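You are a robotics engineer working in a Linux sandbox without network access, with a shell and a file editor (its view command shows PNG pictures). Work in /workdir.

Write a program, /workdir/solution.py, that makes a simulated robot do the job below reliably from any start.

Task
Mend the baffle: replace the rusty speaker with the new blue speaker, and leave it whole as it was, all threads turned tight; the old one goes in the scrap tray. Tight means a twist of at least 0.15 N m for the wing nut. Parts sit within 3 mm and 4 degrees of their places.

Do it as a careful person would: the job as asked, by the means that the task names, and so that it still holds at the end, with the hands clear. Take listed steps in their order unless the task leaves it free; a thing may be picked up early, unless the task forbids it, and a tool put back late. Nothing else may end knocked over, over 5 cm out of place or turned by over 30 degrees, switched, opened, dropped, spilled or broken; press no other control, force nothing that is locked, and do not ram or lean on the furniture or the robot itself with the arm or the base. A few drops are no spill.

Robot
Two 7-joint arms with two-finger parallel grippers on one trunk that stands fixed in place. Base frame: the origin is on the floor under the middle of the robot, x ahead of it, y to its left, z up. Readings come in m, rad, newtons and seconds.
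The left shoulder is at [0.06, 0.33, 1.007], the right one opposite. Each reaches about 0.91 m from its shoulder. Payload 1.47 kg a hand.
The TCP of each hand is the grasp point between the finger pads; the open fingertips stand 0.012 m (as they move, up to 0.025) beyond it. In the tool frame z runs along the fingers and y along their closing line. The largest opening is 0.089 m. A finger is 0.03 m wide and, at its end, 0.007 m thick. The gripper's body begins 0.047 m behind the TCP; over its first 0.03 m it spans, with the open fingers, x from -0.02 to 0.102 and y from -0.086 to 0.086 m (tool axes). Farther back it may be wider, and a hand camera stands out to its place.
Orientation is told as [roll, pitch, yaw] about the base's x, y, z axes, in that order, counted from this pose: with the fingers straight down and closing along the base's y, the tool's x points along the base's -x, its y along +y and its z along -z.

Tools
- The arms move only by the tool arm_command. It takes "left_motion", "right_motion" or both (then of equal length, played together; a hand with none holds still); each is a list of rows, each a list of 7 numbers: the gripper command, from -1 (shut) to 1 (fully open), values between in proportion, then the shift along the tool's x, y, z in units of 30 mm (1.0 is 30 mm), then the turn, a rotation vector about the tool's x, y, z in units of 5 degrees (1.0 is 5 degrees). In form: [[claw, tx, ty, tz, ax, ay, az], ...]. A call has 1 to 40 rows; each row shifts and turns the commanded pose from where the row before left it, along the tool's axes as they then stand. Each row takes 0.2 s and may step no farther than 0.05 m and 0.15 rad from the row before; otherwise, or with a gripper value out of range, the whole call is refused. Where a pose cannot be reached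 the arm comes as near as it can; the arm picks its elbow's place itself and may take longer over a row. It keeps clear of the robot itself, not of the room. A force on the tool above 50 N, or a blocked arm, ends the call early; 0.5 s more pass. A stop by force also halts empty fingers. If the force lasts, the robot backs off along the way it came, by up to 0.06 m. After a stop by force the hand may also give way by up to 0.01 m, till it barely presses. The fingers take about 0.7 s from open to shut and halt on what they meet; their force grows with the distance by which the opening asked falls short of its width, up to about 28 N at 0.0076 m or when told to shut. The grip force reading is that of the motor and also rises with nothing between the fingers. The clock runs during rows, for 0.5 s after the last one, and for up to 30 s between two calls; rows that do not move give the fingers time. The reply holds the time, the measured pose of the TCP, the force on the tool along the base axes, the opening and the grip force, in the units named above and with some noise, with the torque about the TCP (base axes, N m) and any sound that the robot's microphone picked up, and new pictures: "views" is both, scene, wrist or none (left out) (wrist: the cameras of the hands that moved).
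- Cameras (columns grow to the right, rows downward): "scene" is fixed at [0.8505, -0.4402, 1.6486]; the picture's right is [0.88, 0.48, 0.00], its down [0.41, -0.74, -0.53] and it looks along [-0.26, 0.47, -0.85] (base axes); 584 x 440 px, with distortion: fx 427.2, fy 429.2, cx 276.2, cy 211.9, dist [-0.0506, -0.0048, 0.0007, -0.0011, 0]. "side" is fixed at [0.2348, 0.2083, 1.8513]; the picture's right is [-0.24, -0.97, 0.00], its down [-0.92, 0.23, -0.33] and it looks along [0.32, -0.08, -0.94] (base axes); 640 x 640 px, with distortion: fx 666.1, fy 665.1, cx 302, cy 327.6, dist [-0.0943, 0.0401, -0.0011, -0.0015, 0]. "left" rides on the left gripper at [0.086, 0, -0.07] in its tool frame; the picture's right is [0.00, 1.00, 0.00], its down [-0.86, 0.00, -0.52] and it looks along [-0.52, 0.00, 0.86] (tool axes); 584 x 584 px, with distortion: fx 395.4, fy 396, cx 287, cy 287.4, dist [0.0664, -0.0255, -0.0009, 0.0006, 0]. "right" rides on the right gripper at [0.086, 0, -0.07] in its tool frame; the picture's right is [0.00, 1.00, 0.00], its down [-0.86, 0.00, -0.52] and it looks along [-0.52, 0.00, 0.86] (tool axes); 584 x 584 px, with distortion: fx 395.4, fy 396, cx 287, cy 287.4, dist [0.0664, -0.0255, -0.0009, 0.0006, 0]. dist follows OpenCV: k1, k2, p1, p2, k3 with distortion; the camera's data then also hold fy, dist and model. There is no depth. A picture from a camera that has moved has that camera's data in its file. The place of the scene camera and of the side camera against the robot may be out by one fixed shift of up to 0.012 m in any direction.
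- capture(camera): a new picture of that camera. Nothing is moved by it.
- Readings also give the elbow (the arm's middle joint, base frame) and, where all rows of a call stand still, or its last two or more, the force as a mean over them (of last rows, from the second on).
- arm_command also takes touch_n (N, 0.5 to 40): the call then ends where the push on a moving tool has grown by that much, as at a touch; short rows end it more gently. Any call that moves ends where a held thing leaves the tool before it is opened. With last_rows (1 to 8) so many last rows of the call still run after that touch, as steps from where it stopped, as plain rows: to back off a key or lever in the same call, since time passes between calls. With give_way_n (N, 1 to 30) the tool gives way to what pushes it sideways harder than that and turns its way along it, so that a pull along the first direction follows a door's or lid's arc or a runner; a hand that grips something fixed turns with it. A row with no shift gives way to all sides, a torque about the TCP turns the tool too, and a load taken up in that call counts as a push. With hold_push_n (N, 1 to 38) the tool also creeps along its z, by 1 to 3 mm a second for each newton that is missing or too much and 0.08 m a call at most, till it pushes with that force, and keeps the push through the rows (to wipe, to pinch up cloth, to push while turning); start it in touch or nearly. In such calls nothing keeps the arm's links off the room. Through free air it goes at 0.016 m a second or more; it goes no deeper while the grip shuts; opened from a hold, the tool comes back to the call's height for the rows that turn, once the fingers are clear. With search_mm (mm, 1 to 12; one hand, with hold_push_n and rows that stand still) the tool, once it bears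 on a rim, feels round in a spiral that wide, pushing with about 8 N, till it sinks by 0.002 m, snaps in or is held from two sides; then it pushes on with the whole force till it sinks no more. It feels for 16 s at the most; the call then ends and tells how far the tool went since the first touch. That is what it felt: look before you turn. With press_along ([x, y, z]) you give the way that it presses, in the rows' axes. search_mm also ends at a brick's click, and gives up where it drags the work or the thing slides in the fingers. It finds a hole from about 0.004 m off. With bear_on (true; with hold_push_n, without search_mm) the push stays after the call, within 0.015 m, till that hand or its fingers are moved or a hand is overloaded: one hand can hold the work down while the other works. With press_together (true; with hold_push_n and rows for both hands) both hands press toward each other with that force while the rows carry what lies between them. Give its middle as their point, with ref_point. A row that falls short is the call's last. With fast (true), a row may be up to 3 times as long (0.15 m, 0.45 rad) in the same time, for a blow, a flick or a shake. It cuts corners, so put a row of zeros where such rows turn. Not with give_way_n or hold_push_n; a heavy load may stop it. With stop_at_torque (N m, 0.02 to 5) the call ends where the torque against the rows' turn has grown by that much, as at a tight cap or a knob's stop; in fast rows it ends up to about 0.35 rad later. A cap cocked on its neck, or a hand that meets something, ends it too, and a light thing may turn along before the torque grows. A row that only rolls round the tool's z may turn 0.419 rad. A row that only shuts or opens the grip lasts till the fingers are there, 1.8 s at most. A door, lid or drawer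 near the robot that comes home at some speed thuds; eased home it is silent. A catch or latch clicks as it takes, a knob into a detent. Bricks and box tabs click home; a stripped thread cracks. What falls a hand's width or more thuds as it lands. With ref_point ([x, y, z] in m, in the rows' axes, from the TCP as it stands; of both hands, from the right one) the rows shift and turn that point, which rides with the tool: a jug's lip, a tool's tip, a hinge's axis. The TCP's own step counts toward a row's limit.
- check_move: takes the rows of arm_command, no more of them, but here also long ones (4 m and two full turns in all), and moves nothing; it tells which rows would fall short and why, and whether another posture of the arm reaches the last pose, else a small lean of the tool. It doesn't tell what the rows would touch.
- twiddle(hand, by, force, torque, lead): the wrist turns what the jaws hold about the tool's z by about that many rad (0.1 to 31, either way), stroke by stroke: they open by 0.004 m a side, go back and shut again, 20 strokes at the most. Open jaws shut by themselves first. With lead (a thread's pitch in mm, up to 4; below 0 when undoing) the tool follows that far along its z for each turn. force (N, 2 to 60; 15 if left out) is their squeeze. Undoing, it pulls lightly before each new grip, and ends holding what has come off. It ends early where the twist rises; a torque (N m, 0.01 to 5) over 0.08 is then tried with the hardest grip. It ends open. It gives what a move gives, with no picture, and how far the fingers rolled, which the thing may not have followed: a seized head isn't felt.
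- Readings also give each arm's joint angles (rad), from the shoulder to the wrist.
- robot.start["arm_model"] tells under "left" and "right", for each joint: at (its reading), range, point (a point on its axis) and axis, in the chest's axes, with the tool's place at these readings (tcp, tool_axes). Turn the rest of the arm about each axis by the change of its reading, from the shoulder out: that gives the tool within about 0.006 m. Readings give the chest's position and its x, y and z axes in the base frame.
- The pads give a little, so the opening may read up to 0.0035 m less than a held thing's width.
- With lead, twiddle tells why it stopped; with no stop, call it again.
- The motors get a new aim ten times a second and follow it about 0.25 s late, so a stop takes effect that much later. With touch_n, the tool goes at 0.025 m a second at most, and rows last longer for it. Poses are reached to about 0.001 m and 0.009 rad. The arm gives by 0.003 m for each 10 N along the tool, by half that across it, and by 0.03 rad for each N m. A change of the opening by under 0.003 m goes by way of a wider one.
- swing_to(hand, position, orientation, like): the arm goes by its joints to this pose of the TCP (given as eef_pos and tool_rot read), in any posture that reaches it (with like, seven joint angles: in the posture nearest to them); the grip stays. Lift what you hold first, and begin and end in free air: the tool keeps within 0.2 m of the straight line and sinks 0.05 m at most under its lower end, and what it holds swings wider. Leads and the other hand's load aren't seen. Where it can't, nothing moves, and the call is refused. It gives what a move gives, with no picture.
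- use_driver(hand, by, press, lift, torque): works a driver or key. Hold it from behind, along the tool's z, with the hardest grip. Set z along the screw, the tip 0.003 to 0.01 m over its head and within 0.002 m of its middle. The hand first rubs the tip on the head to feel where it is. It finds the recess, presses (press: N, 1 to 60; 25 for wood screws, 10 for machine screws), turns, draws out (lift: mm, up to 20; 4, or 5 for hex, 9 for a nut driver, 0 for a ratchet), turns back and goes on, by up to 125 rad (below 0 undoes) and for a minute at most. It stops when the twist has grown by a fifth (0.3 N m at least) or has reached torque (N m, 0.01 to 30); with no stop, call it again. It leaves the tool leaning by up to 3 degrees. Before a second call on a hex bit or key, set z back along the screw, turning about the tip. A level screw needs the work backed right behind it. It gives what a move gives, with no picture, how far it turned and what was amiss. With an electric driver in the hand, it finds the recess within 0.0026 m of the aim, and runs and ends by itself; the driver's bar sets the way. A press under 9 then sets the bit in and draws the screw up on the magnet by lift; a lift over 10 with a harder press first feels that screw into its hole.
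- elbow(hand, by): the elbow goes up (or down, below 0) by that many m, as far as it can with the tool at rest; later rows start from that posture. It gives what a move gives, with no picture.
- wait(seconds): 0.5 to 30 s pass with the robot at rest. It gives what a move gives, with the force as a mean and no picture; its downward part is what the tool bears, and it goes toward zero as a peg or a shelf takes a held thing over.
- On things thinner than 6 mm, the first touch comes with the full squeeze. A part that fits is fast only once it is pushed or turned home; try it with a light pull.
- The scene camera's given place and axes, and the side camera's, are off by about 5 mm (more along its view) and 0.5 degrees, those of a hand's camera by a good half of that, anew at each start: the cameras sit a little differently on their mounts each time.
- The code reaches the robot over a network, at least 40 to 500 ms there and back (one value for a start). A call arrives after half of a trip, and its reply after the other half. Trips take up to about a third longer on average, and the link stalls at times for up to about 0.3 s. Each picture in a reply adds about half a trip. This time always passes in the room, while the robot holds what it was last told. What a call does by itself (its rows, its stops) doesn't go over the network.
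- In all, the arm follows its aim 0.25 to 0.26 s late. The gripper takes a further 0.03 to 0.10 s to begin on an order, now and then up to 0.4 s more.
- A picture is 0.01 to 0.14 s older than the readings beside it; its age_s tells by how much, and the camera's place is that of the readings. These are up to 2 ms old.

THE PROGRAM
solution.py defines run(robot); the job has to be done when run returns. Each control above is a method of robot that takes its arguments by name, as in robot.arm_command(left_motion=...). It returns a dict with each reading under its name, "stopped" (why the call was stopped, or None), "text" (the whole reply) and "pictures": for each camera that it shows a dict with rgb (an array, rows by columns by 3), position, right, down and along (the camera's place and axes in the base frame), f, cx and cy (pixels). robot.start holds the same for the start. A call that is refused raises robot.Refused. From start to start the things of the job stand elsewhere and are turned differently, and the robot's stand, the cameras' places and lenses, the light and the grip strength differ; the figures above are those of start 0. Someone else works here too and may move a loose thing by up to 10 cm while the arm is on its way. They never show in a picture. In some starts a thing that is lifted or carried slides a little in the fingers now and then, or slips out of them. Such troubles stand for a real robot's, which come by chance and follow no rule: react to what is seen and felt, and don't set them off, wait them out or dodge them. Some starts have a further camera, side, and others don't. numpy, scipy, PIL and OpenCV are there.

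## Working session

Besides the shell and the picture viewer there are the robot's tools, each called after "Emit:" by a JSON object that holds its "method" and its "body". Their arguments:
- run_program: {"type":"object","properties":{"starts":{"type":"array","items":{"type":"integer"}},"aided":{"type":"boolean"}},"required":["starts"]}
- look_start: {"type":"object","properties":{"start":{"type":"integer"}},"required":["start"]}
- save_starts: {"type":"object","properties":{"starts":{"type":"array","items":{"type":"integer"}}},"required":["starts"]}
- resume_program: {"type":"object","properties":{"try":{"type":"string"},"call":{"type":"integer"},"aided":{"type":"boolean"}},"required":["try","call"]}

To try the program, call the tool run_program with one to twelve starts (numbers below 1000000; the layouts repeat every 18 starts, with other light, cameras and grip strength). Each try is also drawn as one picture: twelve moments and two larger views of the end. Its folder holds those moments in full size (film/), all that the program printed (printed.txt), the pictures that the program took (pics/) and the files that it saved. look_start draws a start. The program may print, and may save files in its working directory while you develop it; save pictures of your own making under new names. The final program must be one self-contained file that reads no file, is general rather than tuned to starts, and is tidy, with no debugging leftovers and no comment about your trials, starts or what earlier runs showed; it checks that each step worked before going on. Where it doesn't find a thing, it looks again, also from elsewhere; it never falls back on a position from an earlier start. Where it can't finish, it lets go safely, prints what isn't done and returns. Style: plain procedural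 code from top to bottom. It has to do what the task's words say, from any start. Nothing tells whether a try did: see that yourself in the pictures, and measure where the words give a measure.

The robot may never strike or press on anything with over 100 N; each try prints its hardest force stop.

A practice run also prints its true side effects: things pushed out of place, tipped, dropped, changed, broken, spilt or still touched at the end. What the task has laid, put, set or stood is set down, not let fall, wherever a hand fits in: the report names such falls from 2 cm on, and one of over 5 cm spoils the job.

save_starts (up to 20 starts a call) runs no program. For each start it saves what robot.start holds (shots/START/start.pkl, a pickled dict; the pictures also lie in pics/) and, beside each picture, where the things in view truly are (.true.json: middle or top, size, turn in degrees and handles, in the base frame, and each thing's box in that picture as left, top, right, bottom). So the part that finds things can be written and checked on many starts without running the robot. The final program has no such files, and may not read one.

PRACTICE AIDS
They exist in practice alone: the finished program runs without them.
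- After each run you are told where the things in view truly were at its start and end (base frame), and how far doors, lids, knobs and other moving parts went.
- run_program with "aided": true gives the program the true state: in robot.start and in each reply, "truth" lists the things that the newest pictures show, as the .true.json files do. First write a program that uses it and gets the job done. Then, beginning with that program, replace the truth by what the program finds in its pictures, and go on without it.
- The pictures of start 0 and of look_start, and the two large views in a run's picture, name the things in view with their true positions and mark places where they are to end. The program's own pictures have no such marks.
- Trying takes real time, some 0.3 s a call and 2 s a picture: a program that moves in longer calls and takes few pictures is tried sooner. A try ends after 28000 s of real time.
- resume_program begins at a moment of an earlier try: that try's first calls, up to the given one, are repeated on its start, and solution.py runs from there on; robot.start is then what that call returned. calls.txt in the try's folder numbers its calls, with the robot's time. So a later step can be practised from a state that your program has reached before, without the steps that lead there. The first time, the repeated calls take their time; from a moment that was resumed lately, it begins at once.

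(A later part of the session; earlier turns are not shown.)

```bash
cd /workdir && cat summ.py mont.py && python3 summ.py && ls runs runs/007_start9
```

```text
import pickle,json,glob,sys
for i in sorted(int(d.split('/')[1]) for d in glob.glob('shots/*')):
    s=pickle.load(open(f'shots/{i}/start.pkl','rb'))
    th={}
    for f in glob.glob(f'shots/{i}/pics/*.true.json'):
        for t in json.load(open(f))['things']:
            th[(t['name'],tuple(t.get('centre',t.get('top'))))]=t
    print('==',i,list(s['pictures']),s['left_eef_pos'],s['left_tool_rot'],s['right_eef_pos'],s['right_tool_rot'],s['chest position'],s['chest axes'][0], s['pictures']['scene']['position'])
    for k,t in sorted(th.items()):
        if k[0]!='scrap':print('   ',k,t['size'],t['yaw'],t.get('foot_top_z'))
import sys,cv2,numpy as np
out=sys.argv[1];cols=int(sys.argv[2]);sc=float(sys.argv[3])
ims=[cv2.imread(f) for f in sys.argv[4:]]
ims=[cv2.resize(i,None,fx=sc,fy=sc,interpolation=cv2.INTER_CUBIC if sc>1 else cv2.INTER_AREA) for i in ims]
h=max(i.shape[0] for i in ims);w=max(i.shape[1] for i in ims)
W=np.zeros((h*((len(ims)+cols-1)//cols),w*cols,3),np.uint8)
for k,i in enumerate(ims):
    i=i.copy();cv2.putText(i,sys.argv[4+k].split('/')[-1][:-4],(3,14),0,0.5,(0,255,255),1)
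    W[h*(k//cols):h*(k//cols)+i.shape[0],w*(k%cols):w*(k%cols)+i.shape[1]]=i
cv2.imwrite(out,W)
== 0 ['scene', 'right', 'left', 'side'] [0.4462, 0.3176, 1.0447] [0.0, 0.0, 0.0] [0.389, -0.0456, 1.0864] [0.0, 0.0, 0.0] [0.0001, 0.0, 1.0069] [1.0, -0.0002, 0.0] [ 0.8505 -0.4402  1.6486]
    ('baffle board', (0.621, 0.197, 0.764)) [0.274, 0.274, 0.049] -103.0 [0.74, 0.789]
    ('blue speaker', (0.645, 0.507, 0.78)) [0.165, 0.165, 0.081] -34.0 [0.74, 0.821]
    ('clamp ring', (0.621, 0.197, 0.783)) [0.174, 0.174, 0.022] -103.0 [0.772, 0.794]
    ('rusty speaker', (0.621, 0.197, 0.804)) [0.165, 0.165, 0.081] -103.0 [0.764, 0.845]
    ('scrap tray', (0.625, -0.173, 0.755)) [0.22, 0.22, 0.03] -64.0 [0.74, 0.77]
    ('wing nut', (0.538, 0.145, 0.782)) [0.026, 0.012, 0.014] -103.0 [0.775, 0.789]
    ('wing nut', (0.569, 0.28, 0.782)) [0.026, 0.012, 0.014] -103.0 [0.775, 0.789]
    ('wing nut', (0.674, 0.114, 0.782)) [0.026, 0.012, 0.014] -103.0 [0.775, 0.789]
    ('wing nut', (0.704, 0.249, 0.782)) [0.026, 0.012, 0.014] -103.0 [0.775, 0.789]
== 1 ['scene', 'right', 'left', 'side'] [0.4305, 0.1704, 1.0214] [0.0, 0.0, 0.0] [0.5489, -0.2871, 0.9887] [0.0, 0.0, 0.0] [-0.0, 0.0001, 1.007] [1.0, -0.0002, 0.0] [0.4129 0.7693 1.3844]
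    ('baffle board', (0.694, 0.059, 0.764)) [0.274, 0.274, 0.049] -92.0 [0.74, 0.789]
    ('blue speaker', (0.637, 0.339, 0.78)) [0.165, 0.165, 0.081] -88.0 [0.74, 0.821]
    ('clamp ring', (0.694, 0.059, 0.783)) [0.174, 0.174, 0.022] -92.0 [0.772, 0.794]
    ('rusty speaker', (0.694, 0.059, 0.804)) [0.165, 0.165, 0.081] -92.0 [0.764, 0.845]
    ('scrap tray', (0.659, -0.285, 0.755)) [0.22, 0.22, 0.03] -91.0 [0.74, 0.77]
    ('wing nut', (0.622, -0.008, 0.782)) [0.026, 0.012, 0.014] -92.0 [0.775, 0.789]
    ('wing nut', (0.628, 0.131, 0.782)) [0.026, 0.012, 0.014] -92.0 [0.775, 0.789]
    ('wing nut', (0.761, -0.013, 0.782)) [0.026, 0.012, 0.014] -92.0 [0.775, 0.789]
    ('wing nut', (0.766, 0.125, 0.782)) [0.026, 0.012, 0.014] -92.0 [0.775, 0.789]
== 2 ['scene', 'right', 'left', 'side'] [0.4136, 0.3378, 1.0379] [0.0, 0.0, 0.0] [0.4588, -0.0611, 0.9904] [0.0, 0.0, 0.0] [0.0, 0.0003, 1.0071] [1.0, 0.0, 0.0] [0.2214 1.218  1.6127]
    ('baffle board', (0.657, 0.214, 0.764)) [0.274, 0.274, 0.049] -85.0 [0.74, 0.789]
    ('blue speaker', (0.662, 0.525, 0.78)) [0.165, 0.165, 0.081] -24.0 [0.74, 0.821]
    ('clamp ring', (0.657, 0.214, 0.783)) [0.174, 0.174, 0.022] -85.0 [0.772, 0.794]
    ('rusty speaker', (0.657, 0.214, 0.804)) [0.165, 0.165, 0.081] -85.0 [0.764, 0.845]
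    ('scrap tray', (0.612, -0.152, 0.755)) [0.22, 0.22, 0.03] -79.0 [0.74, 0.77]
    ('wing nut', (0.583, 0.277, 0.782)) [0.026, 0.012, 0.014] -85.0 [0.775, 0.789]
    ('wing nut', (0.594, 0.139, 0.782)) [0.026, 0.012, 0.014] -85.0 [0.775, 0.789]
    ('wing nut', (0.721, 0.289, 0.782)) [0.026, 0.012, 0.014] -85.0 [0.775, 0.789]
    ('wing nut', (0.732, 0.151, 0.782)) [0.026, 0.012, 0.014] -85.0 [0.775, 0.789]
== 3 ['scene', 'right', 'left', 'side'] [0.4105, 0.2142, 1.051] [0.0, -0.002, 0.0] [0.4545, -0.0872, 1.0489] [0.0, 0.0, 0.0] [-0.0002, -0.0001, 1.007] [1.0, -0.0002, 0.0] [0.3789 0.7556 1.5742]
    ('baffle board', (0.724, 0.149, 0.764)) [0.274, 0.274, 0.049] -81.0 [0.74, 0.789]
    ('blue speaker', (0.756, 0.475, 0.78)) [0.165, 0.165, 0.081] 87.0 [0.74, 0.821]
    ('clamp ring', (0.724, 0.149, 0.783)) [0.174, 0.174, 0.022] -81.0 [0.772, 0.794]
    ('rusty speaker', (0.724, 0.149, 0.804)) [0.165, 0.165, 0.081] -81.0 [0.764, 0.845]
    ('scrap tray', (0.754, -0.172, 0.755)) [0.22, 0.22, 0.03] -86.0 [0.74, 0.77]
    ('wing nut', (0.644, 0.206, 0.782)) [0.026, 0.012, 0.014] -81.0 [0.775, 0.789]
    ('wing nut', (0.666, 0.069, 0.782)) [0.026, 0.012, 0.014] -81.0 [0.775, 0.789]
    ('wing nut', (0.781, 0.229, 0.782)) [0.026, 0.012, 0.014] -81.0 [0.775, 0.789]
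    ('wing nut', (0.803, 0.092, 0.782)) [0.026, 0.012, 0.014] -81.0 [0.775, 0.789]
== 4 ['scene', 'right', 'left', 'side'] [0.4027, 0.228, 1.0553] [0.0, 0.0, 0.0] [0.4374, -0.1511, 1.0361] [0.0, 0.0, 0.0] [-0.0001, -0.0, 1.0071] [1.0, -0.0002, 0.0] [0.4243 0.6645 1.6085]
    ('baffle board', (0.638, 0.089, 0.764)) [0.274, 0.274, 0.049] -82.0 [0.74, 0.789]
    ('blue speaker', (0.679, 0.391, 0.78)) [0.165, 0.165, 0.081] -85.0 [0.74, 0.821]
    ('clamp ring', (0.638, 0.089, 0.783)) [0.174, 0.174, 0.022] -82.0 [0.772, 0.794]
    ('rusty speaker', (0.638, 0.089, 0.804)) [0.165, 0.165, 0.081] -82.0 [0.764, 0.845]
    ('scrap tray', (0.625, -0.247, 0.755)) [0.22, 0.22, 0.03] -83.0 [0.74, 0.77]
    ('wing nut', (0.561, 0.149, 0.782)) [0.026, 0.012, 0.014] -82.0 [0.775, 0.789]
    ('wing nut', (0.579, 0.012, 0.782)) [0.026, 0.012, 0.014] -82.0 [0.775, 0.789]
    ('wing nut', (0.698, 0.167, 0.782)) [0.026, 0.012, 0.014] -82.0 [0.775, 0.789]
    ('wing nut', (0.716, 0.03, 0.782)) [0.026, 0.012, 0.014] -82.0 [0.775, 0.789]
== 5 ['scene', 'right', 'left', 'side'] [0.4338, 0.1614, 1.0141] [0.0, 0.0, 0.0] [0.4355, -0.2472, 1.0537] [0.0, 0.0, 0.0] [-0.0, 0.0001, 1.0071] [1.0, -0.0002, 0.0] [-0.0197  0.9768  1.6087]
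    ('baffle board', (0.587, 0.008, 0.764)) [0.274, 0.274, 0.049] -87.0 [0.74, 0.789]
    ('blue speaker', (0.563, 0.366, 0.78)) [0.165, 0.165, 0.081] 26.0 [0.74, 0.821]
    ('clamp ring', (0.587, 0.008, 0.783)) [0.174, 0.174, 0.022] -87.0 [0.772, 0.794]
    ('rusty speaker', (0.587, 0.008, 0.804)) [0.165, 0.165, 0.081] -87.0 [0.764, 0.845]
    ('scrap tray', (0.523, -0.324, 0.755)) [0.22, 0.22, 0.03] -94.0 [0.74, 0.77]
    ('wing nut', (0.514, 0.073, 0.782)) [0.026, 0.012, 0.014] -87.0 [0.775, 0.789]
    ('wing nut', (0.522, -0.065, 0.782)) [0.026, 0.012, 0.014] -87.0 [0.775, 0.789]
    ('wing nut', (0.652, 0.081, 0.782)) [0.026, 0.012, 0.014] -87.0 [0.775, 0.789]
    ('wing nut', (0.66, -0.057, 0.782)) [0.026, 0.012, 0.014] -87.0 [0.775, 0.789]
== 6 ['scene', 'right', 'left', 'side'] [0.3629, 0.1471, 1.0822] [0.0, 0.0, 0.0] [0.4417, -0.1382, 1.0328] [0.0, 0.0, 0.0] [-0.0001, -0.0002, 1.0071] [1.0, -0.0002, 0.0] [0.5088 0.8741 1.4959]
    ('baffle board', (0.706, 0.104, 0.764)) [0.274, 0.274, 0.049] -93.0 [0.74, 0.789]
    ('blue speaker', (0.704, 0.474, 0.78)) [0.165, 0.165, 0.081] -157.0 [0.74, 0.821]
    ('clamp ring', (0.706, 0.104, 0.783)) [0.174, 0.174, 0.022] -93.0 [0.772, 0.794]
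    ('rusty speaker', (0.706, 0.104, 0.804)) [0.165, 0.165, 0.081] -93.0 [0.764, 0.845]
    ('scrap tray', (0.671, -0.234, 0.755)) [0.22, 0.22, 0.03] -88.0 [0.74, 0.77]
    ('wing nut', (0.633, 0.038, 0.782)) [0.026, 0.012, 0.014] -93.0 [0.775, 0.789]
    ('wing nut', (0.64, 0.177, 0.782)) [0.026, 0.012, 0.014] -93.0 [0.775, 0.789]
    ('wing nut', (0.772, 0.031, 0.782)) [0.026, 0.012, 0.014] -93.0 [0.775, 0.789]
    ('wing nut', (0.779, 0.17, 0.782)) [0.026, 0.012, 0.014] -93.0 [0.775, 0.789]
== 7 ['scene', 'right', 'left', 'side'] [0.5519, 0.3455, 1.0256] [0.0, -0.002, 0.0] [0.3869, -0.0618, 1.0935] [0.0, 0.0, 0.0] [-0.0002, -0.0002, 1.007] [1.0, -0.0002, 0.0] [ 0.9055 -0.4     1.5702]
    ('baffle board', (0.54, 0.155, 0.764)) [0.274, 0.274, 0.049] -107.0 [0.74, 0.789]
    ('blue speaker', (0.617, 0.512, 0.78)) [0.165, 0.165, 0.081] 148.0 [0.74, 0.821]
    ('clamp ring', (0.54, 0.155, 0.783)) [0.174, 0.174, 0.022] -107.0 [0.772, 0.794]
    ('leaflet', (0.827, 0.155, 0.873)) [0.42, 0.193, 0.265] -89.0 [0.74, 1.005]
    ('rusty speaker', (0.54, 0.155, 0.804)) [0.165, 0.165, 0.081] -107.0 [0.764, 0.845]
    ('scrap tray', (0.491, -0.189, 0.755)) [0.22, 0.22, 0.03] -81.0 [0.74, 0.77]
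    ('wing nut', (0.453, 0.109, 0.782)) [0.026, 0.012, 0.014] -107.0 [0.775, 0.789]
    ('wing nut', (0.494, 0.241, 0.782)) [0.026, 0.012, 0.014] -107.0 [0.775, 0.789]
    ('wing nut', (0.586, 0.068, 0.782)) [0.026, 0.012, 0.014] -107.0 [0.775, 0.789]
    ('wing nut', (0.626, 0.2, 0.782)) [0.026, 0.012, 0.014] -107.0 [0.775, 0.789]
== 8 ['scene', 'right', 'left', 'side'] [0.4336, 0.3029, 1.0981] [0.0, 0.0, 0.0] [0.4626, -0.0114, 1.0001] [0.0, 0.0, 0.0] [0.0001, 0.0, 1.007] [1.0, 0.0, 0.0] [0.2146 1.0858 1.8413]
    ('baffle board', (0.685, 0.272, 0.764)) [0.274, 0.274, 0.049] -105.0 [0.74, 0.789]
    ('blue speaker', (0.676, 0.601, 0.78)) [0.165, 0.165, 0.081] -82.0 [0.74, 0.821]
    ('clamp ring', (0.685, 0.272, 0.783)) [0.174, 0.174, 0.022] -105.0 [0.772, 0.794]
    ('rusty speaker', (0.685, 0.272, 0.804)) [0.165, 0.165, 0.081] -105.0 [0.764, 0.845]
    ('scrap tray', (0.688, -0.127, 0.755)) [0.22, 0.22, 0.03] -88.0 [0.74, 0.77]
    ('wing nut', (0.6, 0.223, 0.782)) [0.026, 0.012, 0.014] -105.0 [0.775, 0.789]
    ('wing nut', (0.635, 0.357, 0.782)) [0.026, 0.012, 0.014] -105.0 [0.775, 0.789]
    ('wing nut', (0.734, 0.187, 0.782)) [0.026, 0.012, 0.014] -105.0 [0.775, 0.789]
    ('wing nut', (0.769, 0.321, 0.782)) [0.026, 0.012, 0.014] -105.0 [0.775, 0.789]
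== 9 ['scene', 'right', 'left', 'side'] [0.3983, 0.2358, 1.0395] [0.0, -0.002, 0.0] [0.4562, -0.0775, 1.0073] [0.0, 0.0, 0.0] [-0.0001, -0.0, 1.0069] [1.0, -0.0002, 0.0] [0.2927 0.728  1.5665]
    ('baffle board', (0.626, 0.154, 0.764)) [0.274, 0.274, 0.049] -92.0 [0.74, 0.789]
    ('blue speaker', (0.701, 0.422, 0.78)) [0.165, 0.165, 0.081] 168.0 [0.74, 0.821]
    ('clamp ring', (0.626, 0.154, 0.783)) [0.174, 0.174, 0.022] -92.0 [0.772, 0.794]
    ('rusty speaker', (0.626, 0.154, 0.804)) [0.165, 0.165, 0.081] -92.0 [0.764, 0.845]
    ('scrap tray', (0.671, -0.145, 0.755)) [0.22, 0.22, 0.03] -93.0 [0.74, 0.77]
    ('wing nut', (0.554, 0.087, 0.782)) [0.026, 0.012, 0.014] -92.0 [0.775, 0.789]
    ('wing nut', (0.558, 0.226, 0.782)) [0.026, 0.012, 0.014] -92.0 [0.775, 0.789]
    ('wing nut', (0.693, 0.083, 0.782)) [0.026, 0.012, 0.014] -92.0 [0.775, 0.789]
    ('wing nut', (0.697, 0.222, 0.782)) [0.026, 0.012, 0.014] -92.0 [0.775, 0.789]
== 10 ['scene', 'right', 'left', 'side'] [0.391, 0.2473, 1.0854] [0.0, 0.0, 0.0] [0.4585, -0.0634, 1.0179] [0.0, 0.0, 0.0] [-0.0, 0.0001, 1.0071] [1.0, -0.0002, 0.0] [0.1682 0.7911 1.5767]
    ('baffle board', (0.513, 0.144, 0.764)) [0.274, 0.274, 0.049] -96.0 [0.74, 0.789]
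    ('blue speaker', (0.554, 0.472, 0.78)) [0.165, 0.165, 0.081] -66.0 [0.74, 0.821]
    ('clamp ring', (0.513, 0.144, 0.783)) [0.174, 0.174, 0.022] -96.0 [0.772, 0.794]
    ('rusty speaker', (0.513, 0.144, 0.804)) [0.165, 0.165, 0.081] -96.0 [0.764, 0.845]
    ('scrap tray', (0.54, -0.194, 0.755)) [0.22, 0.22, 0.03] -74.0 [0.74, 0.77]
    ('wing nut', (0.436, 0.082, 0.782)) [0.026, 0.012, 0.014] -96.0 [0.775, 0.789]
    ('wing nut', (0.451, 0.22, 0.782)) [0.026, 0.012, 0.014] -96.0 [0.775, 0.789]
    ('wing nut', (0.574, 0.067, 0.782)) [0.026, 0.012, 0.014] -96.0 [0.775, 0.789]
    ('wing nut', (0.589, 0.205, 0.782)) [0.026, 0.012, 0.014] -96.0 [0.775, 0.789]
== 11 ['scene', 'right', 'left', 'side'] [0.4227, 0.1888, 1.0163] [0.0, 0.0, 0.0] [0.3542, -0.167, 1.0985] [0.0, 0.0, 0.0] [0.0001, -0.0, 1.007] [1.0, -0.0002, 0.0] [ 0.3019 -0.5516  1.6221]
    ('baffle board', (0.615, 0.06, 0.764)) [0.274, 0.274, 0.049] -84.0 [0.74, 0.789]
    ('blue speaker', (0.61, 0.331, 0.78)) [0.165, 0.165, 0.081] 94.0 [0.74, 0.821]
    ('clamp ring', (0.615, 0.06, 0.783)) [0.174, 0.174, 0.022] -84.0 [0.772, 0.794]
    ('rusty speaker', (0.615, 0.06, 0.804)) [0.165, 0.165, 0.081] -84.0 [0.764, 0.845]
    ('scrap tray', (0.606, -0.273, 0.755)) [0.22, 0.22, 0.03] -75.0 [0.74, 0.77]
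    ('wing nut', (0.539, 0.121, 0.782)) [0.026, 0.012, 0.014] -84.0 [0.775, 0.789]
    ('wing nut', (0.554, -0.016, 0.782)) [0.026, 0.012, 0.014] -84.0 [0.775, 0.789]
    ('wing nut', (0.677, 0.136, 0.782)) [0.026, 0.012, 0.014] -84.0 [0.775, 0.789]
    ('wing nut', (0.692, -0.002, 0.782)) [0.026, 0.012, 0.014] -84.0 [0.775, 0.789]
== 12 ['scene', 'right', 'left', 'side'] [0.4374, 0.1512, 1.0228] [0.0, 0.0, 0.0] [0.4824, -0.2296, 1.008] [0.0, 0.0, 0.0] [-0.0003, 0.0, 1.007] [1.0, 0.0, 0.0] [0.2091 0.6371 1.528 ]
    ('baffle board', (0.643, 0.056, 0.764)) [0.274, 0.274, 0.049] -75.0 [0.74, 0.789]
    ('blue speaker', (0.69, 0.359, 0.78)) [0.165, 0.165, 0.081] -169.0 [0.74, 0.821]
    ('clamp ring', (0.643, 0.056, 0.783)) [0.174, 0.174, 0.022] -75.0 [0.772, 0.794]
    ('rusty speaker', (0.643, 0.056, 0.804)) [0.165, 0.165, 0.081] -75.0 [0.764, 0.845]
    ('scrap tray', (0.636, -0.276, 0.755)) [0.22, 0.22, 0.03] -71.0 [0.74, 0.77]
    ('wing nut', (0.558, 0.105, 0.782)) [0.026, 0.012, 0.014] -75.0 [0.775, 0.789]
    ('wing nut', (0.594, -0.029, 0.782)) [0.026, 0.012, 0.014] -75.0 [0.775, 0.789]
    ('wing nut', (0.692, 0.141, 0.782)) [0.026, 0.012, 0.014] -75.0 [0.775, 0.789]
    ('wing nut', (0.728, 0.007, 0.782)) [0.026, 0.012, 0.014] -75.0 [0.775, 0.789]
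== 13 ['scene', 'right', 'left', 'side'] [0.5516, 0.3739, 0.9893] [0.0, -0.002, 0.0] [0.3848, -0.0726, 1.0709] [0.0, 0.0, 0.0] [0.0001, -0.0001, 1.0071] [1.0, -0.0002, 0.0] [ 0.2107 -0.7076  1.3943]
    ('baffle board', (0.526, 0.119, 0.764)) [0.274, 0.274, 0.049] -88.0 [0.74, 0.789]
    ('blue speaker', (0.498, 0.387, 0.78)) [0.165, 0.165, 0.081] -24.0 [0.74, 0.821]
    ('clamp ring', (0.526, 0.119, 0.783)) [0.174, 0.174, 0.022] -88.0 [0.772, 0.794]
    ('leaflet', (0.815, 0.266, 0.873)) [0.42, 0.193, 0.265] -90.0 [0.74, 1.005]
    ('rusty speaker', (0.526, 0.119, 0.804)) [0.165, 0.165, 0.081] -88.0 [0.764, 0.845]
    ('scrap tray', (0.606, -0.193, 0.755)) [0.22, 0.22, 0.03] -108.0 [0.74, 0.77]
    ('wing nut', (0.455, 0.186, 0.782)) [0.026, 0.012, 0.014] -88.0 [0.775, 0.789]
    ('wing nut', (0.459, 0.048, 0.782)) [0.026, 0.012, 0.014] -88.0 [0.775, 0.789]
    ('wing nut', (0.593, 0.19, 0.782)) [0.026, 0.012, 0.014] -88.0 [0.775, 0.789]
    ('wing nut', (0.597, 0.052, 0.782)) [0.026, 0.012, 0.014] -88.0 [0.775, 0.789]
== 14 ['scene', 'right', 'left', 'side'] [0.4315, 0.354, 1.0365] [0.0, 0.0, 0.0] [0.5127, -0.0504, 1.0431] [0.0, 0.0, 0.0] [0.0, 0.0001, 1.0071] [1.0, -0.0002, 0.0] [0.0998 1.2054 1.6365]
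    ('baffle board', (0.568, 0.23, 0.764)) [0.274, 0.274, 0.049] -96.0 [0.74, 0.789]
    ('blue speaker', (0.563, 0.518, 0.78)) [0.165, 0.165, 0.081] -113.0 [0.74, 0.821]
    ('clamp ring', (0.568, 0.23, 0.783)) [0.174, 0.174, 0.022] -96.0 [0.772, 0.794]
    ('rusty speaker', (0.568, 0.23, 0.804)) [0.165, 0.165, 0.081] -96.0 [0.764, 0.845]
    ('scrap tray', (0.581, -0.095, 0.755)) [0.22, 0.22, 0.03] -69.0 [0.74, 0.77]
    ('wing nut', (0.491, 0.169, 0.782)) [0.026, 0.012, 0.014] -96.0 [0.775, 0.789]
    ('wing nut', (0.507, 0.307, 0.782)) [0.026, 0.012, 0.014] -96.0 [0.775, 0.789]
    ('wing nut', (0.629, 0.153, 0.782)) [0.026, 0.012, 0.014] -96.0 [0.775, 0.789]
    ('wing nut', (0.644, 0.291, 0.782)) [0.026, 0.012, 0.014] -96.0 [0.775, 0.789]
== 15 ['scene', 'right', 'left', 'side'] [0.4211, 0.1919, 1.0699] [0.0, 0.0, 0.0] [0.4364, -0.1544, 1.0479] [0.0, -0.002, -0.002] [0.0001, -0.0002, 1.007] [1.0, -0.0002, 0.0] [0.3963 0.7538 1.538 ]
    ('baffle board', (0.723, 0.125, 0.764)) [0.274, 0.274, 0.049] -108.0 [0.74, 0.789]
    ('blue speaker', (0.761, 0.414, 0.78)) [0.165, 0.165, 0.081] -173.0 [0.74, 0.821]
    ('clamp ring', (0.723, 0.125, 0.783)) [0.174, 0.174, 0.022] -108.0 [0.772, 0.794]
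    ('rusty speaker', (0.723, 0.125, 0.804)) [0.165, 0.165, 0.081] -108.0 [0.764, 0.845]
    ('scrap tray', (0.762, -0.222, 0.755)) [0.22, 0.22, 0.03] -93.0 [0.74, 0.77]
    ('wing nut', (0.636, 0.08, 0.782)) [0.026, 0.012, 0.014] -108.0 [0.775, 0.789]
    ('wing nut', (0.678, 0.212, 0.782)) [0.026, 0.012, 0.014] -108.0 [0.775, 0.789]
    ('wing nut', (0.769, 0.038, 0.782)) [0.026, 0.012, 0.014] -108.0 [0.775, 0.789]
    ('wing nut', (0.81, 0.17, 0.782)) [0.026, 0.012, 0.014] -108.0 [0.775, 0.789]
== 16 ['scene', 'right', 'left', 'side'] [0.4075, 0.2192, 1.0336] [0.0, 0.0, 0.0] [0.4348, -0.1592, 1.0319] [0.0, 0.0, 0.0] [-0.0001, 0.0, 1.0069] [1.0, -0.0002, 0.0] [0.3772 0.8643 1.3732]
    ('baffle board', (0.693, 0.122, 0.764)) [0.274, 0.274, 0.049] -84.0 [0.74, 0.789]
    ('blue speaker', (0.623, 0.446, 0.78)) [0.165, 0.165, 0.081] 7.0 [0.74, 0.821]
    ('clamp ring', (0.693, 0.122, 0.783)) [0.174, 0.174, 0.022] -84.0 [0.772, 0.794]
    ('rusty speaker', (0.693, 0.122, 0.804)) [0.165, 0.165, 0.081] -84.0 [0.764, 0.845]
    ('scrap tray', (0.632, -0.179, 0.755)) [0.22, 0.22, 0.03] -87.0 [0.74, 0.77]
    ('wing nut', (0.617, 0.184, 0.782)) [0.026, 0.012, 0.014] -84.0 [0.775, 0.789]
    ('wing nut', (0.631, 0.046, 0.782)) [0.026, 0.012, 0.014] -84.0 [0.775, 0.789]
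    ('wing nut', (0.755, 0.198, 0.782)) [0.026, 0.012, 0.014] -84.0 [0.775, 0.789]
    ('wing nut', (0.769, 0.06, 0.782)) [0.026, 0.012, 0.014] -84.0 [0.775, 0.789]
== 17 ['scene', 'right', 'left', 'side'] [0.4384, 0.1485, 1.0689] [0.0, 0.0, 0.0] [0.5249, -0.2114, 0.9922] [0.0, 0.0, 0.0] [-0.0001, 0.0001, 1.0071] [1.0, -0.0002, 0.0] [0.2879 0.7708 1.4312]
    ('baffle board', (0.669, 0.058, 0.764)) [0.274, 0.274, 0.049] -83.0 [0.74, 0.789]
    ('blue speaker', (0.704, 0.372, 0.78)) [0.165, 0.165, 0.081] 84.0 [0.74, 0.821]
    ('clamp ring', (0.669, 0.058, 0.783)) [0.174, 0.174, 0.022] -83.0 [0.772, 0.794]
    ('rusty speaker', (0.669, 0.058, 0.804)) [0.165, 0.165, 0.081] -83.0 [0.764, 0.845]
    ('scrap tray', (0.721, -0.297, 0.755)) [0.22, 0.22, 0.03] -91.0 [0.74, 0.77]
    ('wing nut', (0.592, 0.118, 0.782)) [0.026, 0.012, 0.014] -83.0 [0.775, 0.789]
    ('wing nut', (0.61, -0.019, 0.782)) [0.026, 0.012, 0.014] -83.0 [0.775, 0.789]
    ('wing nut', (0.729, 0.136, 0.782)) [0.026, 0.012, 0.014] -83.0 [0.775, 0.789]
    ('wing nut', (0.747, -0.001, 0.782)) [0.026, 0.012, 0.014] -83.0 [0.775, 0.789]
runs:
002_start0
003_start0
004_start0
004_start1
004_start15
004_start3
004_start6
005_start0
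005_start4
005_start9
006_start0
006_start2
006_start4
006_start9
007_start0
007_start10
007_start14
007_start9

runs/007_start9:
calls.txt
film
film.png
h0.pkl
h0.png
h1.pkl
h1.png
h2.pkl
h2.png
h3.pkl
h3.png
log.txt
n0.pkl
n0.png
n1.pkl
n1.png
n2.pkl
n2.png
n3.pkl
n3.png
p0.pkl
p0.png
p1.pkl
p1.png
p2.pkl
p2.png
p3.pkl
p3.png
pics
printed.txt
r0.pkl
r0.png
r1.pkl
r1.png
r2.pkl
r2.png
r3.pkl
r3.png
r3s.pkl
r3s.png
r4.pkl
r4.png
r5.pkl
r5.png
s0.pkl
s0.png
solution.py
v0.pkl
v0.png
v1.pkl
v1.png
v2.pkl
v2.png
v3.pkl
v3.png
v4.pkl
v4.png
v5.pkl
v5.png
v6.pkl
v6.png
v7.pkl
v7.png
w0.pkl
w0.png
w1.pkl
w1.png
w2.pkl
w2.png
w3.pkl
w3.png
x0.pkl
x0.png
x1.pkl
x1.png
x2.pkl
x2.png
x3.pkl
x3.png
y0.pkl
y0.png
y1.pkl
y1.png
y2.pkl
y2.png
y3.pkl
y3.png
y4.pkl
y4.png
y5.pkl
y5.png
y6.pkl
y6.png
y7.pkl
y7.png
z0.pkl
z0.png
z1.pkl
z1.png
z2.pkl
z2.png
z3.pkl
z3.png
```

```bash
cd /workdir && R=runs/007_start9 && python3 mont.py /tmp/m1.png 3 1 $R/v1.png $R/v5.png $R/n0.png $R/w1.png $R/x1.png $R/y1.png && python3 mont.py /tmp/m2.png 3 1 $R/h0.png $R/p0.png $R/r0.png $R/r3.png $R/r5.png $R/z1.png
```

```text
(no output)
```

View /tmp/m1.png

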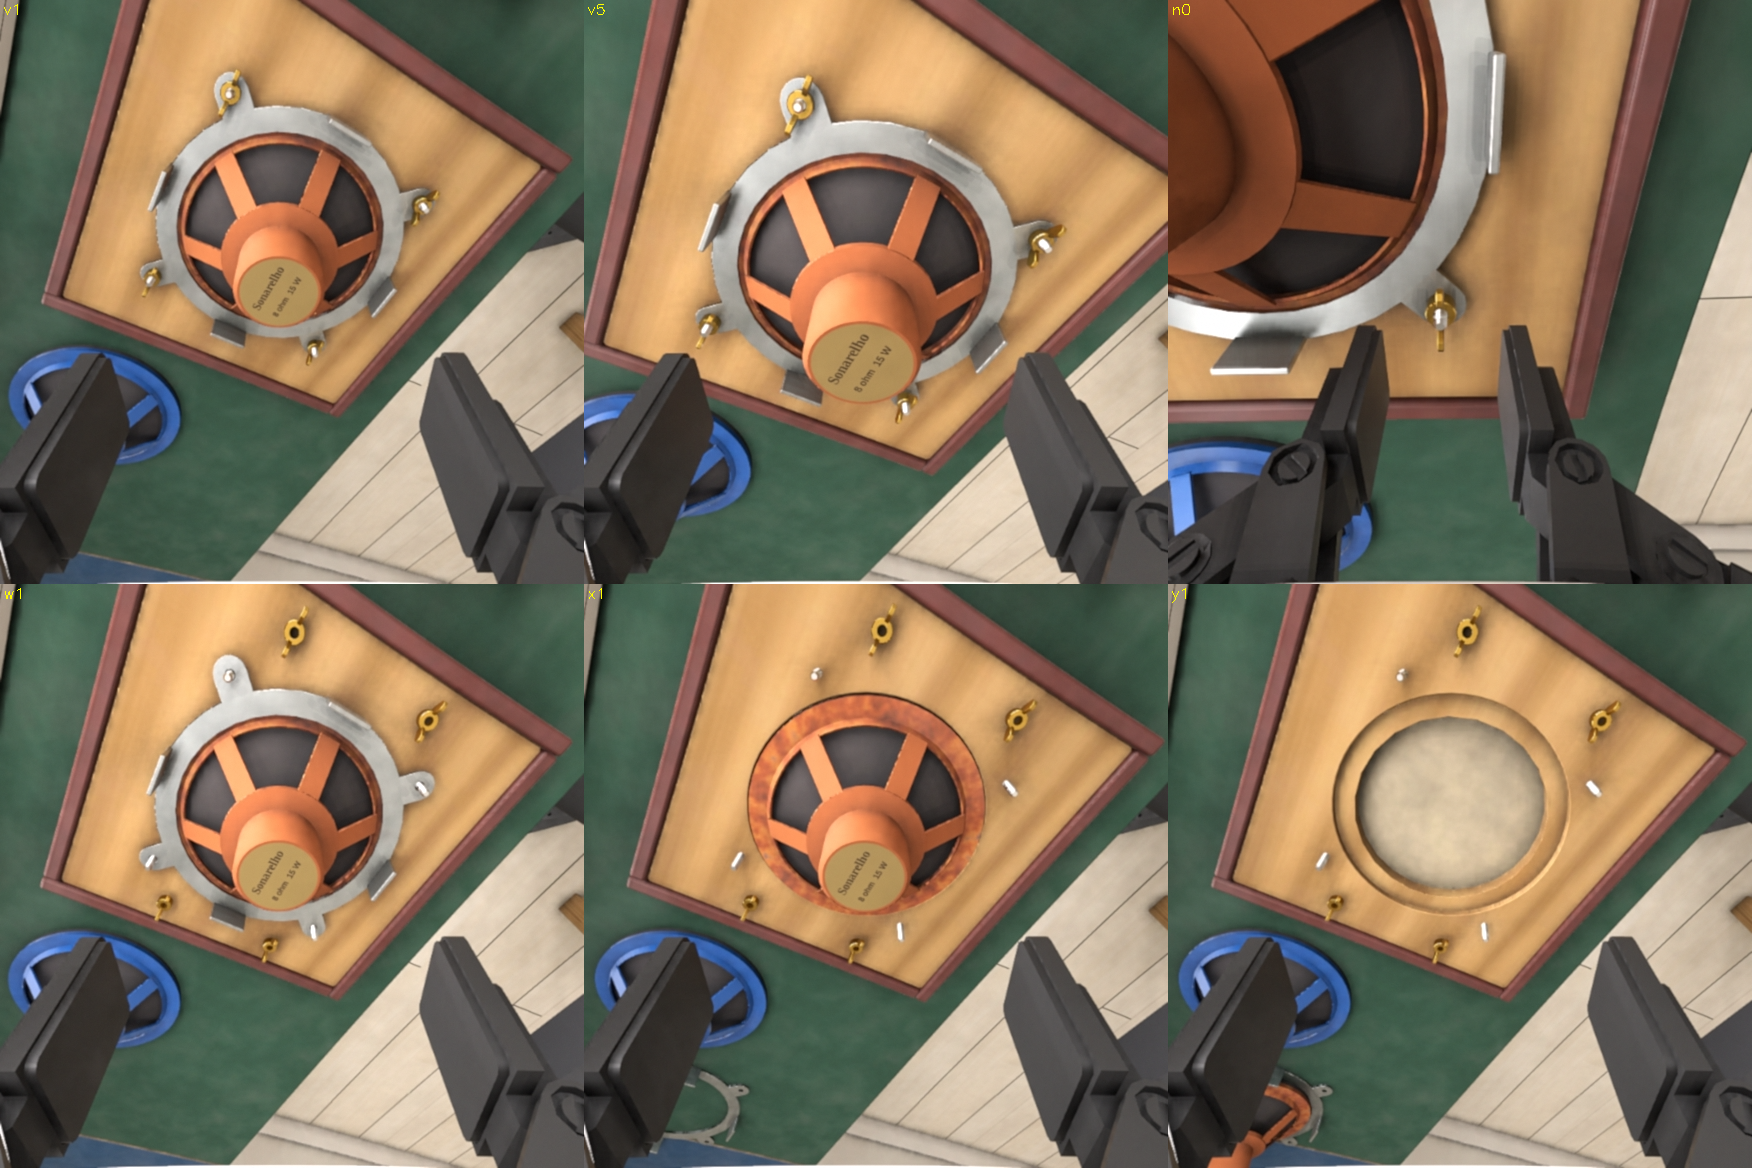

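View /tmp/m2.png

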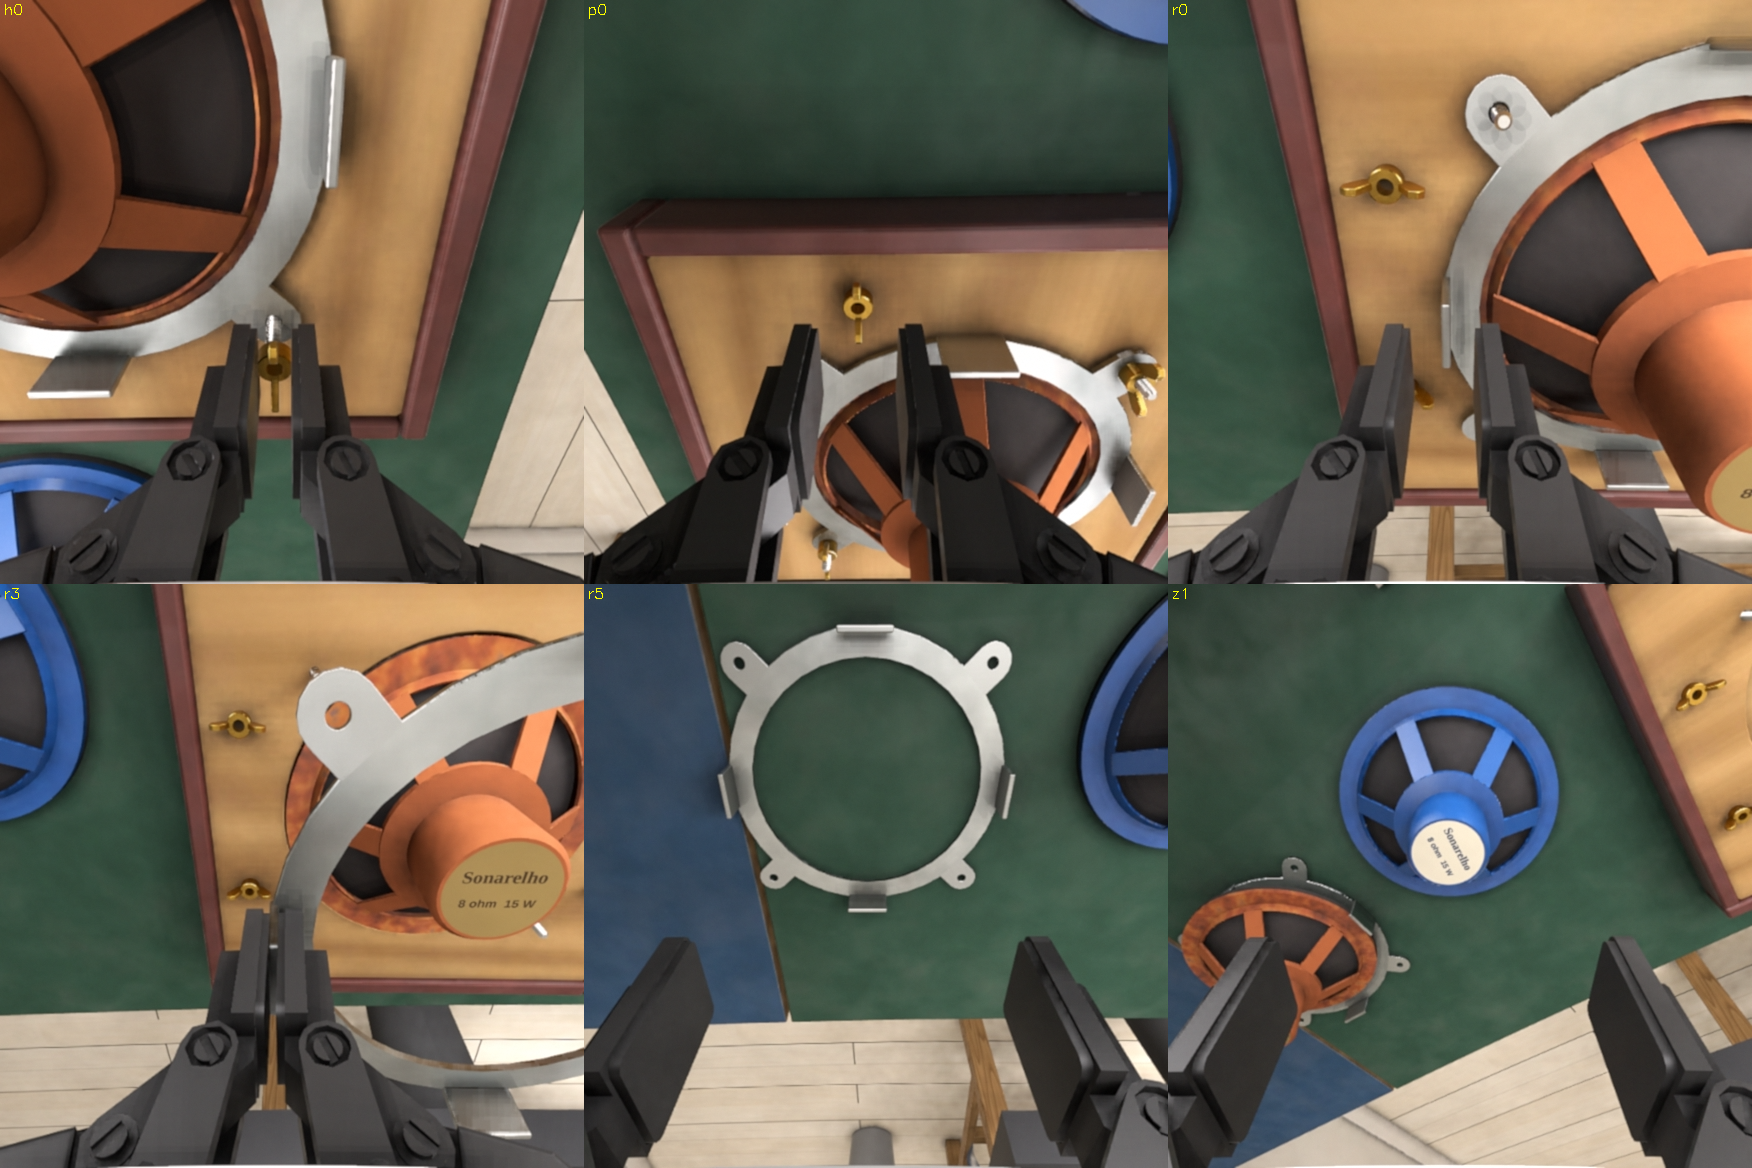

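Emit:
{"method": "save_starts", "body": {"starts": [18,19,20,21,22,23,24,25,26,27,28,29,30,31,32,33,34,35]}}

```text
shots/18: start.pkl, pics/000_scene.true.json, pics/000_right.true.json, pics/000_left.true.json, pics/000_side.true.json
shots/19: start.pkl, pics/000_scene.true.json, pics/000_right.true.json, pics/000_left.true.json, pics/000_side.true.json
shots/20: start.pkl, pics/000_scene.true.json, pics/000_right.true.json, pics/000_left.true.json, pics/000_side.true.json
shots/21: start.pkl, pics/000_scene.true.json, pics/000_right.true.json, pics/000_left.true.json, pics/000_side.true.json
shots/22: start.pkl, pics/000_scene.true.json, pics/000_right.true.json, pics/000_left.true.json, pics/000_side.true.json
shots/23: start.pkl, pics/000_scene.true.json, pics/000_right.true.json, pics/000_left.true.json, pics/000_side.true.json
shots/24: start.pkl, pics/000_scene.true.json, pics/000_right.true.json, pics/000_left.true.json, pics/000_side.true.json
shots/25: start.pkl, pics/000_scene.true.json, pics/000_right.true.json, pics/000_left.true.json, pics/000_side.true.json
shots/26: start.pkl, pics/000_scene.true.json, pics/000_right.true.json, pics/000_left.true.json, pics/000_side.true.json
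shots/27: start.pkl, pics/000_scene.true.json, pics/000_right.true.json, pics/000_left.true.json, pics/000_side.true.json
shots/28: start.pkl, pics/000_scene.true.json, pics/000_right.true.json, pics/000_left.true.json, pics/000_side.true.json
shots/29: start.pkl, pics/000_scene.true.json, pics/000_right.true.json, pics/000_left.true.json, pics/000_side.true.json
shots/30: start.pkl, pics/000_scene.true.json, pics/000_right.true.json, pics/000_left.true.json, pics/000_side.true.json
shots/31: start.pkl, pics/000_scene.true.json, pics/000_right.true.json, pics/000_left.true.json, pics/000_side.true.json
shots/32: start.pkl, pics/000_scene.true.json, pics/000_right.true.json, pics/000_left.true.json, pics/000_side.true.json
shots/33: start.pkl, pics/000_scene.true.json, pics/000_right.true.json, pics/000_left.true.json, pics/000_side.true.json
shots/34: start.pkl, pics/000_scene.true.json, pics/000_right.true.json, pics/000_left.true.json, pics/000_side.true.json
shots/35: start.pkl, pics/000_scene.true.json, pics/000_right.true.json, pics/000_left.true.json, pics/000_side.true.json
```

```bash
cd /workdir && python3 summ.py | awk '/^== (18|19|20|21|22|23) /{p=1} /^== (24) /{p=0} p' | grep -v "wing nut\|clamp\|rusty"; python3 summ.py | grep "^==" | cut -c1-45 | tail -18; python3 mont.py /tmp/m1.png 6 0.55 $(for i in $(seq 18 35); do echo shots/$i/pics/000_scene.png; done)
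```

```text
== 18 ['scene', 'right', 'left', 'side'] [0.3912, 0.3369, 1.0752] [0.0, 0.0, 0.0] [0.3839, -0.0776, 1.0775] [0.0, 0.0, 0.0] [-0.0001, -0.0, 1.0068] [1.0, -0.0002, 0.0] [0.2801 0.9628 1.9453]
    ('baffle board', (0.621, 0.197, 0.764)) [0.274, 0.274, 0.049] -103.0 [0.74, 0.789]
    ('blue speaker', (0.645, 0.507, 0.78)) [0.165, 0.165, 0.081] -34.0 [0.74, 0.821]
    ('scrap tray', (0.625, -0.173, 0.755)) [0.22, 0.22, 0.03] -64.0 [0.74, 0.77]
== 19 ['scene', 'right', 'left', 'side'] [0.413, 0.2086, 1.0438] [0.0, 0.0, 0.0] [0.4322, -0.1651, 1.0071] [0.0, 0.0, 0.0] [0.0, -0.0, 1.0071] [1.0, -0.0002, 0.0] [ 0.4366 -0.5577  1.6025]
    ('baffle board', (0.694, 0.059, 0.764)) [0.274, 0.274, 0.049] -92.0 [0.74, 0.789]
    ('blue speaker', (0.637, 0.339, 0.78)) [0.165, 0.165, 0.081] -88.0 [0.74, 0.821]
    ('scrap tray', (0.659, -0.285, 0.755)) [0.22, 0.22, 0.03] -91.0 [0.74, 0.77]
== 20 ['scene', 'right', 'left', 'side'] [0.4353, 0.3248, 1.0413] [0.0, 0.0, 0.0] [0.3895, -0.0406, 1.0593] [0.0, 0.0, 0.0] [0.0, 0.0, 1.0072] [1.0, -0.0002, 0.0] [0.3615 0.8    1.6059]
    ('baffle board', (0.658, 0.214, 0.764)) [0.274, 0.274, 0.049] -85.0 [0.74, 0.789]
    ('blue speaker', (0.662, 0.525, 0.78)) [0.165, 0.165, 0.081] -24.0 [0.74, 0.821]
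    ('scrap tray', (0.612, -0.152, 0.755)) [0.22, 0.22, 0.03] -79.0 [0.74, 0.77]
== 21 ['scene', 'right', 'left', 'side'] [0.4201, 0.2672, 1.0287] [0.0, 0.0, 0.0] [0.3665, -0.1376, 1.0882] [0.0, 0.0, 0.0] [0.0001, 0.0, 1.0071] [1.0, -0.0002, 0.0] [0.3963 0.9294 1.3883]
    ('baffle board', (0.724, 0.149, 0.764)) [0.274, 0.274, 0.049] -81.0 [0.74, 0.789]
    ('blue speaker', (0.756, 0.475, 0.78)) [0.165, 0.165, 0.081] 87.0 [0.74, 0.821]
== 22 ['scene', 'right', 'left', 'side'] [0.4488, 0.2545, 1.0537] [0.0, 0.0, 0.0] [0.378, -0.1025, 1.0806] [0.0, 0.0, 0.0] [-0.0, -0.0001, 1.0071] [1.0, 0.0, 0.0] [0.2675 0.7949 1.3939]
    ('baffle board', (0.638, 0.09, 0.764)) [0.274, 0.274, 0.049] -82.0 [0.74, 0.789]
    ('blue speaker', (0.679, 0.391, 0.78)) [0.165, 0.165, 0.081] -85.0 [0.74, 0.821]
    ('scrap tray', (0.625, -0.247, 0.755)) [0.22, 0.22, 0.03] -83.0 [0.74, 0.77]
== 23 ['scene', 'right', 'left', 'side'] [0.4341, 0.1606, 1.05] [0.0, 0.0, 0.0] [0.3576, -0.1596, 1.0928] [0.0, 0.0, 0.0] [0.0002, -0.0001, 1.007] [1.0, 0.0, 0.0] [ 0.2338 -0.7454  1.3984]
    ('baffle board', (0.587, 0.008, 0.764)) [0.274, 0.274, 0.049] -87.0 [0.74, 0.789]
    ('blue speaker', (0.563, 0.366, 0.78)) [0.165, 0.165, 0.081] 26.0 [0.74, 0.821]
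    ('scrap tray', (0.523, -0.324, 0.755)) [0.22, 0.22, 0.03] -94.0 [0.74, 0.77]
== 18 ['scene', 'right', 'left', 'side'] [0.3
== 19 ['scene', 'right', 'left', 'side'] [0.4
== 20 ['scene', 'right', 'left', 'side'] [0.4
== 21 ['scene', 'right', 'left', 'side'] [0.4
== 22 ['scene', 'right', 'left', 'side'] [0.4
== 23 ['scene', 'right', 'left', 'side'] [0.4
== 24 ['scene', 'right', 'left', 'side'] [0.3
== 25 ['scene', 'right', 'left', 'side'] [0.3
== 26 ['scene', 'right', 'left', 'side'] [0.4
== 27 ['scene', 'right', 'left', 'side'] [0.3
== 28 ['scene', 'right', 'left', 'side'] [0.3
== 29 ['scene', 'right', 'left', 'side'] [0.4
== 30 ['scene', 'right', 'left', 'side'] [0.4
== 31 ['scene', 'right', 'left', 'side'] [0.4
== 32 ['scene', 'right', 'left', 'side'] [0.3
== 33 ['scene', 'right', 'left', 'side'] [0.3
== 34 ['scene', 'right', 'left', 'side'] [0.4
== 35 ['scene', 'right', 'left', 'side'] [0.4
```

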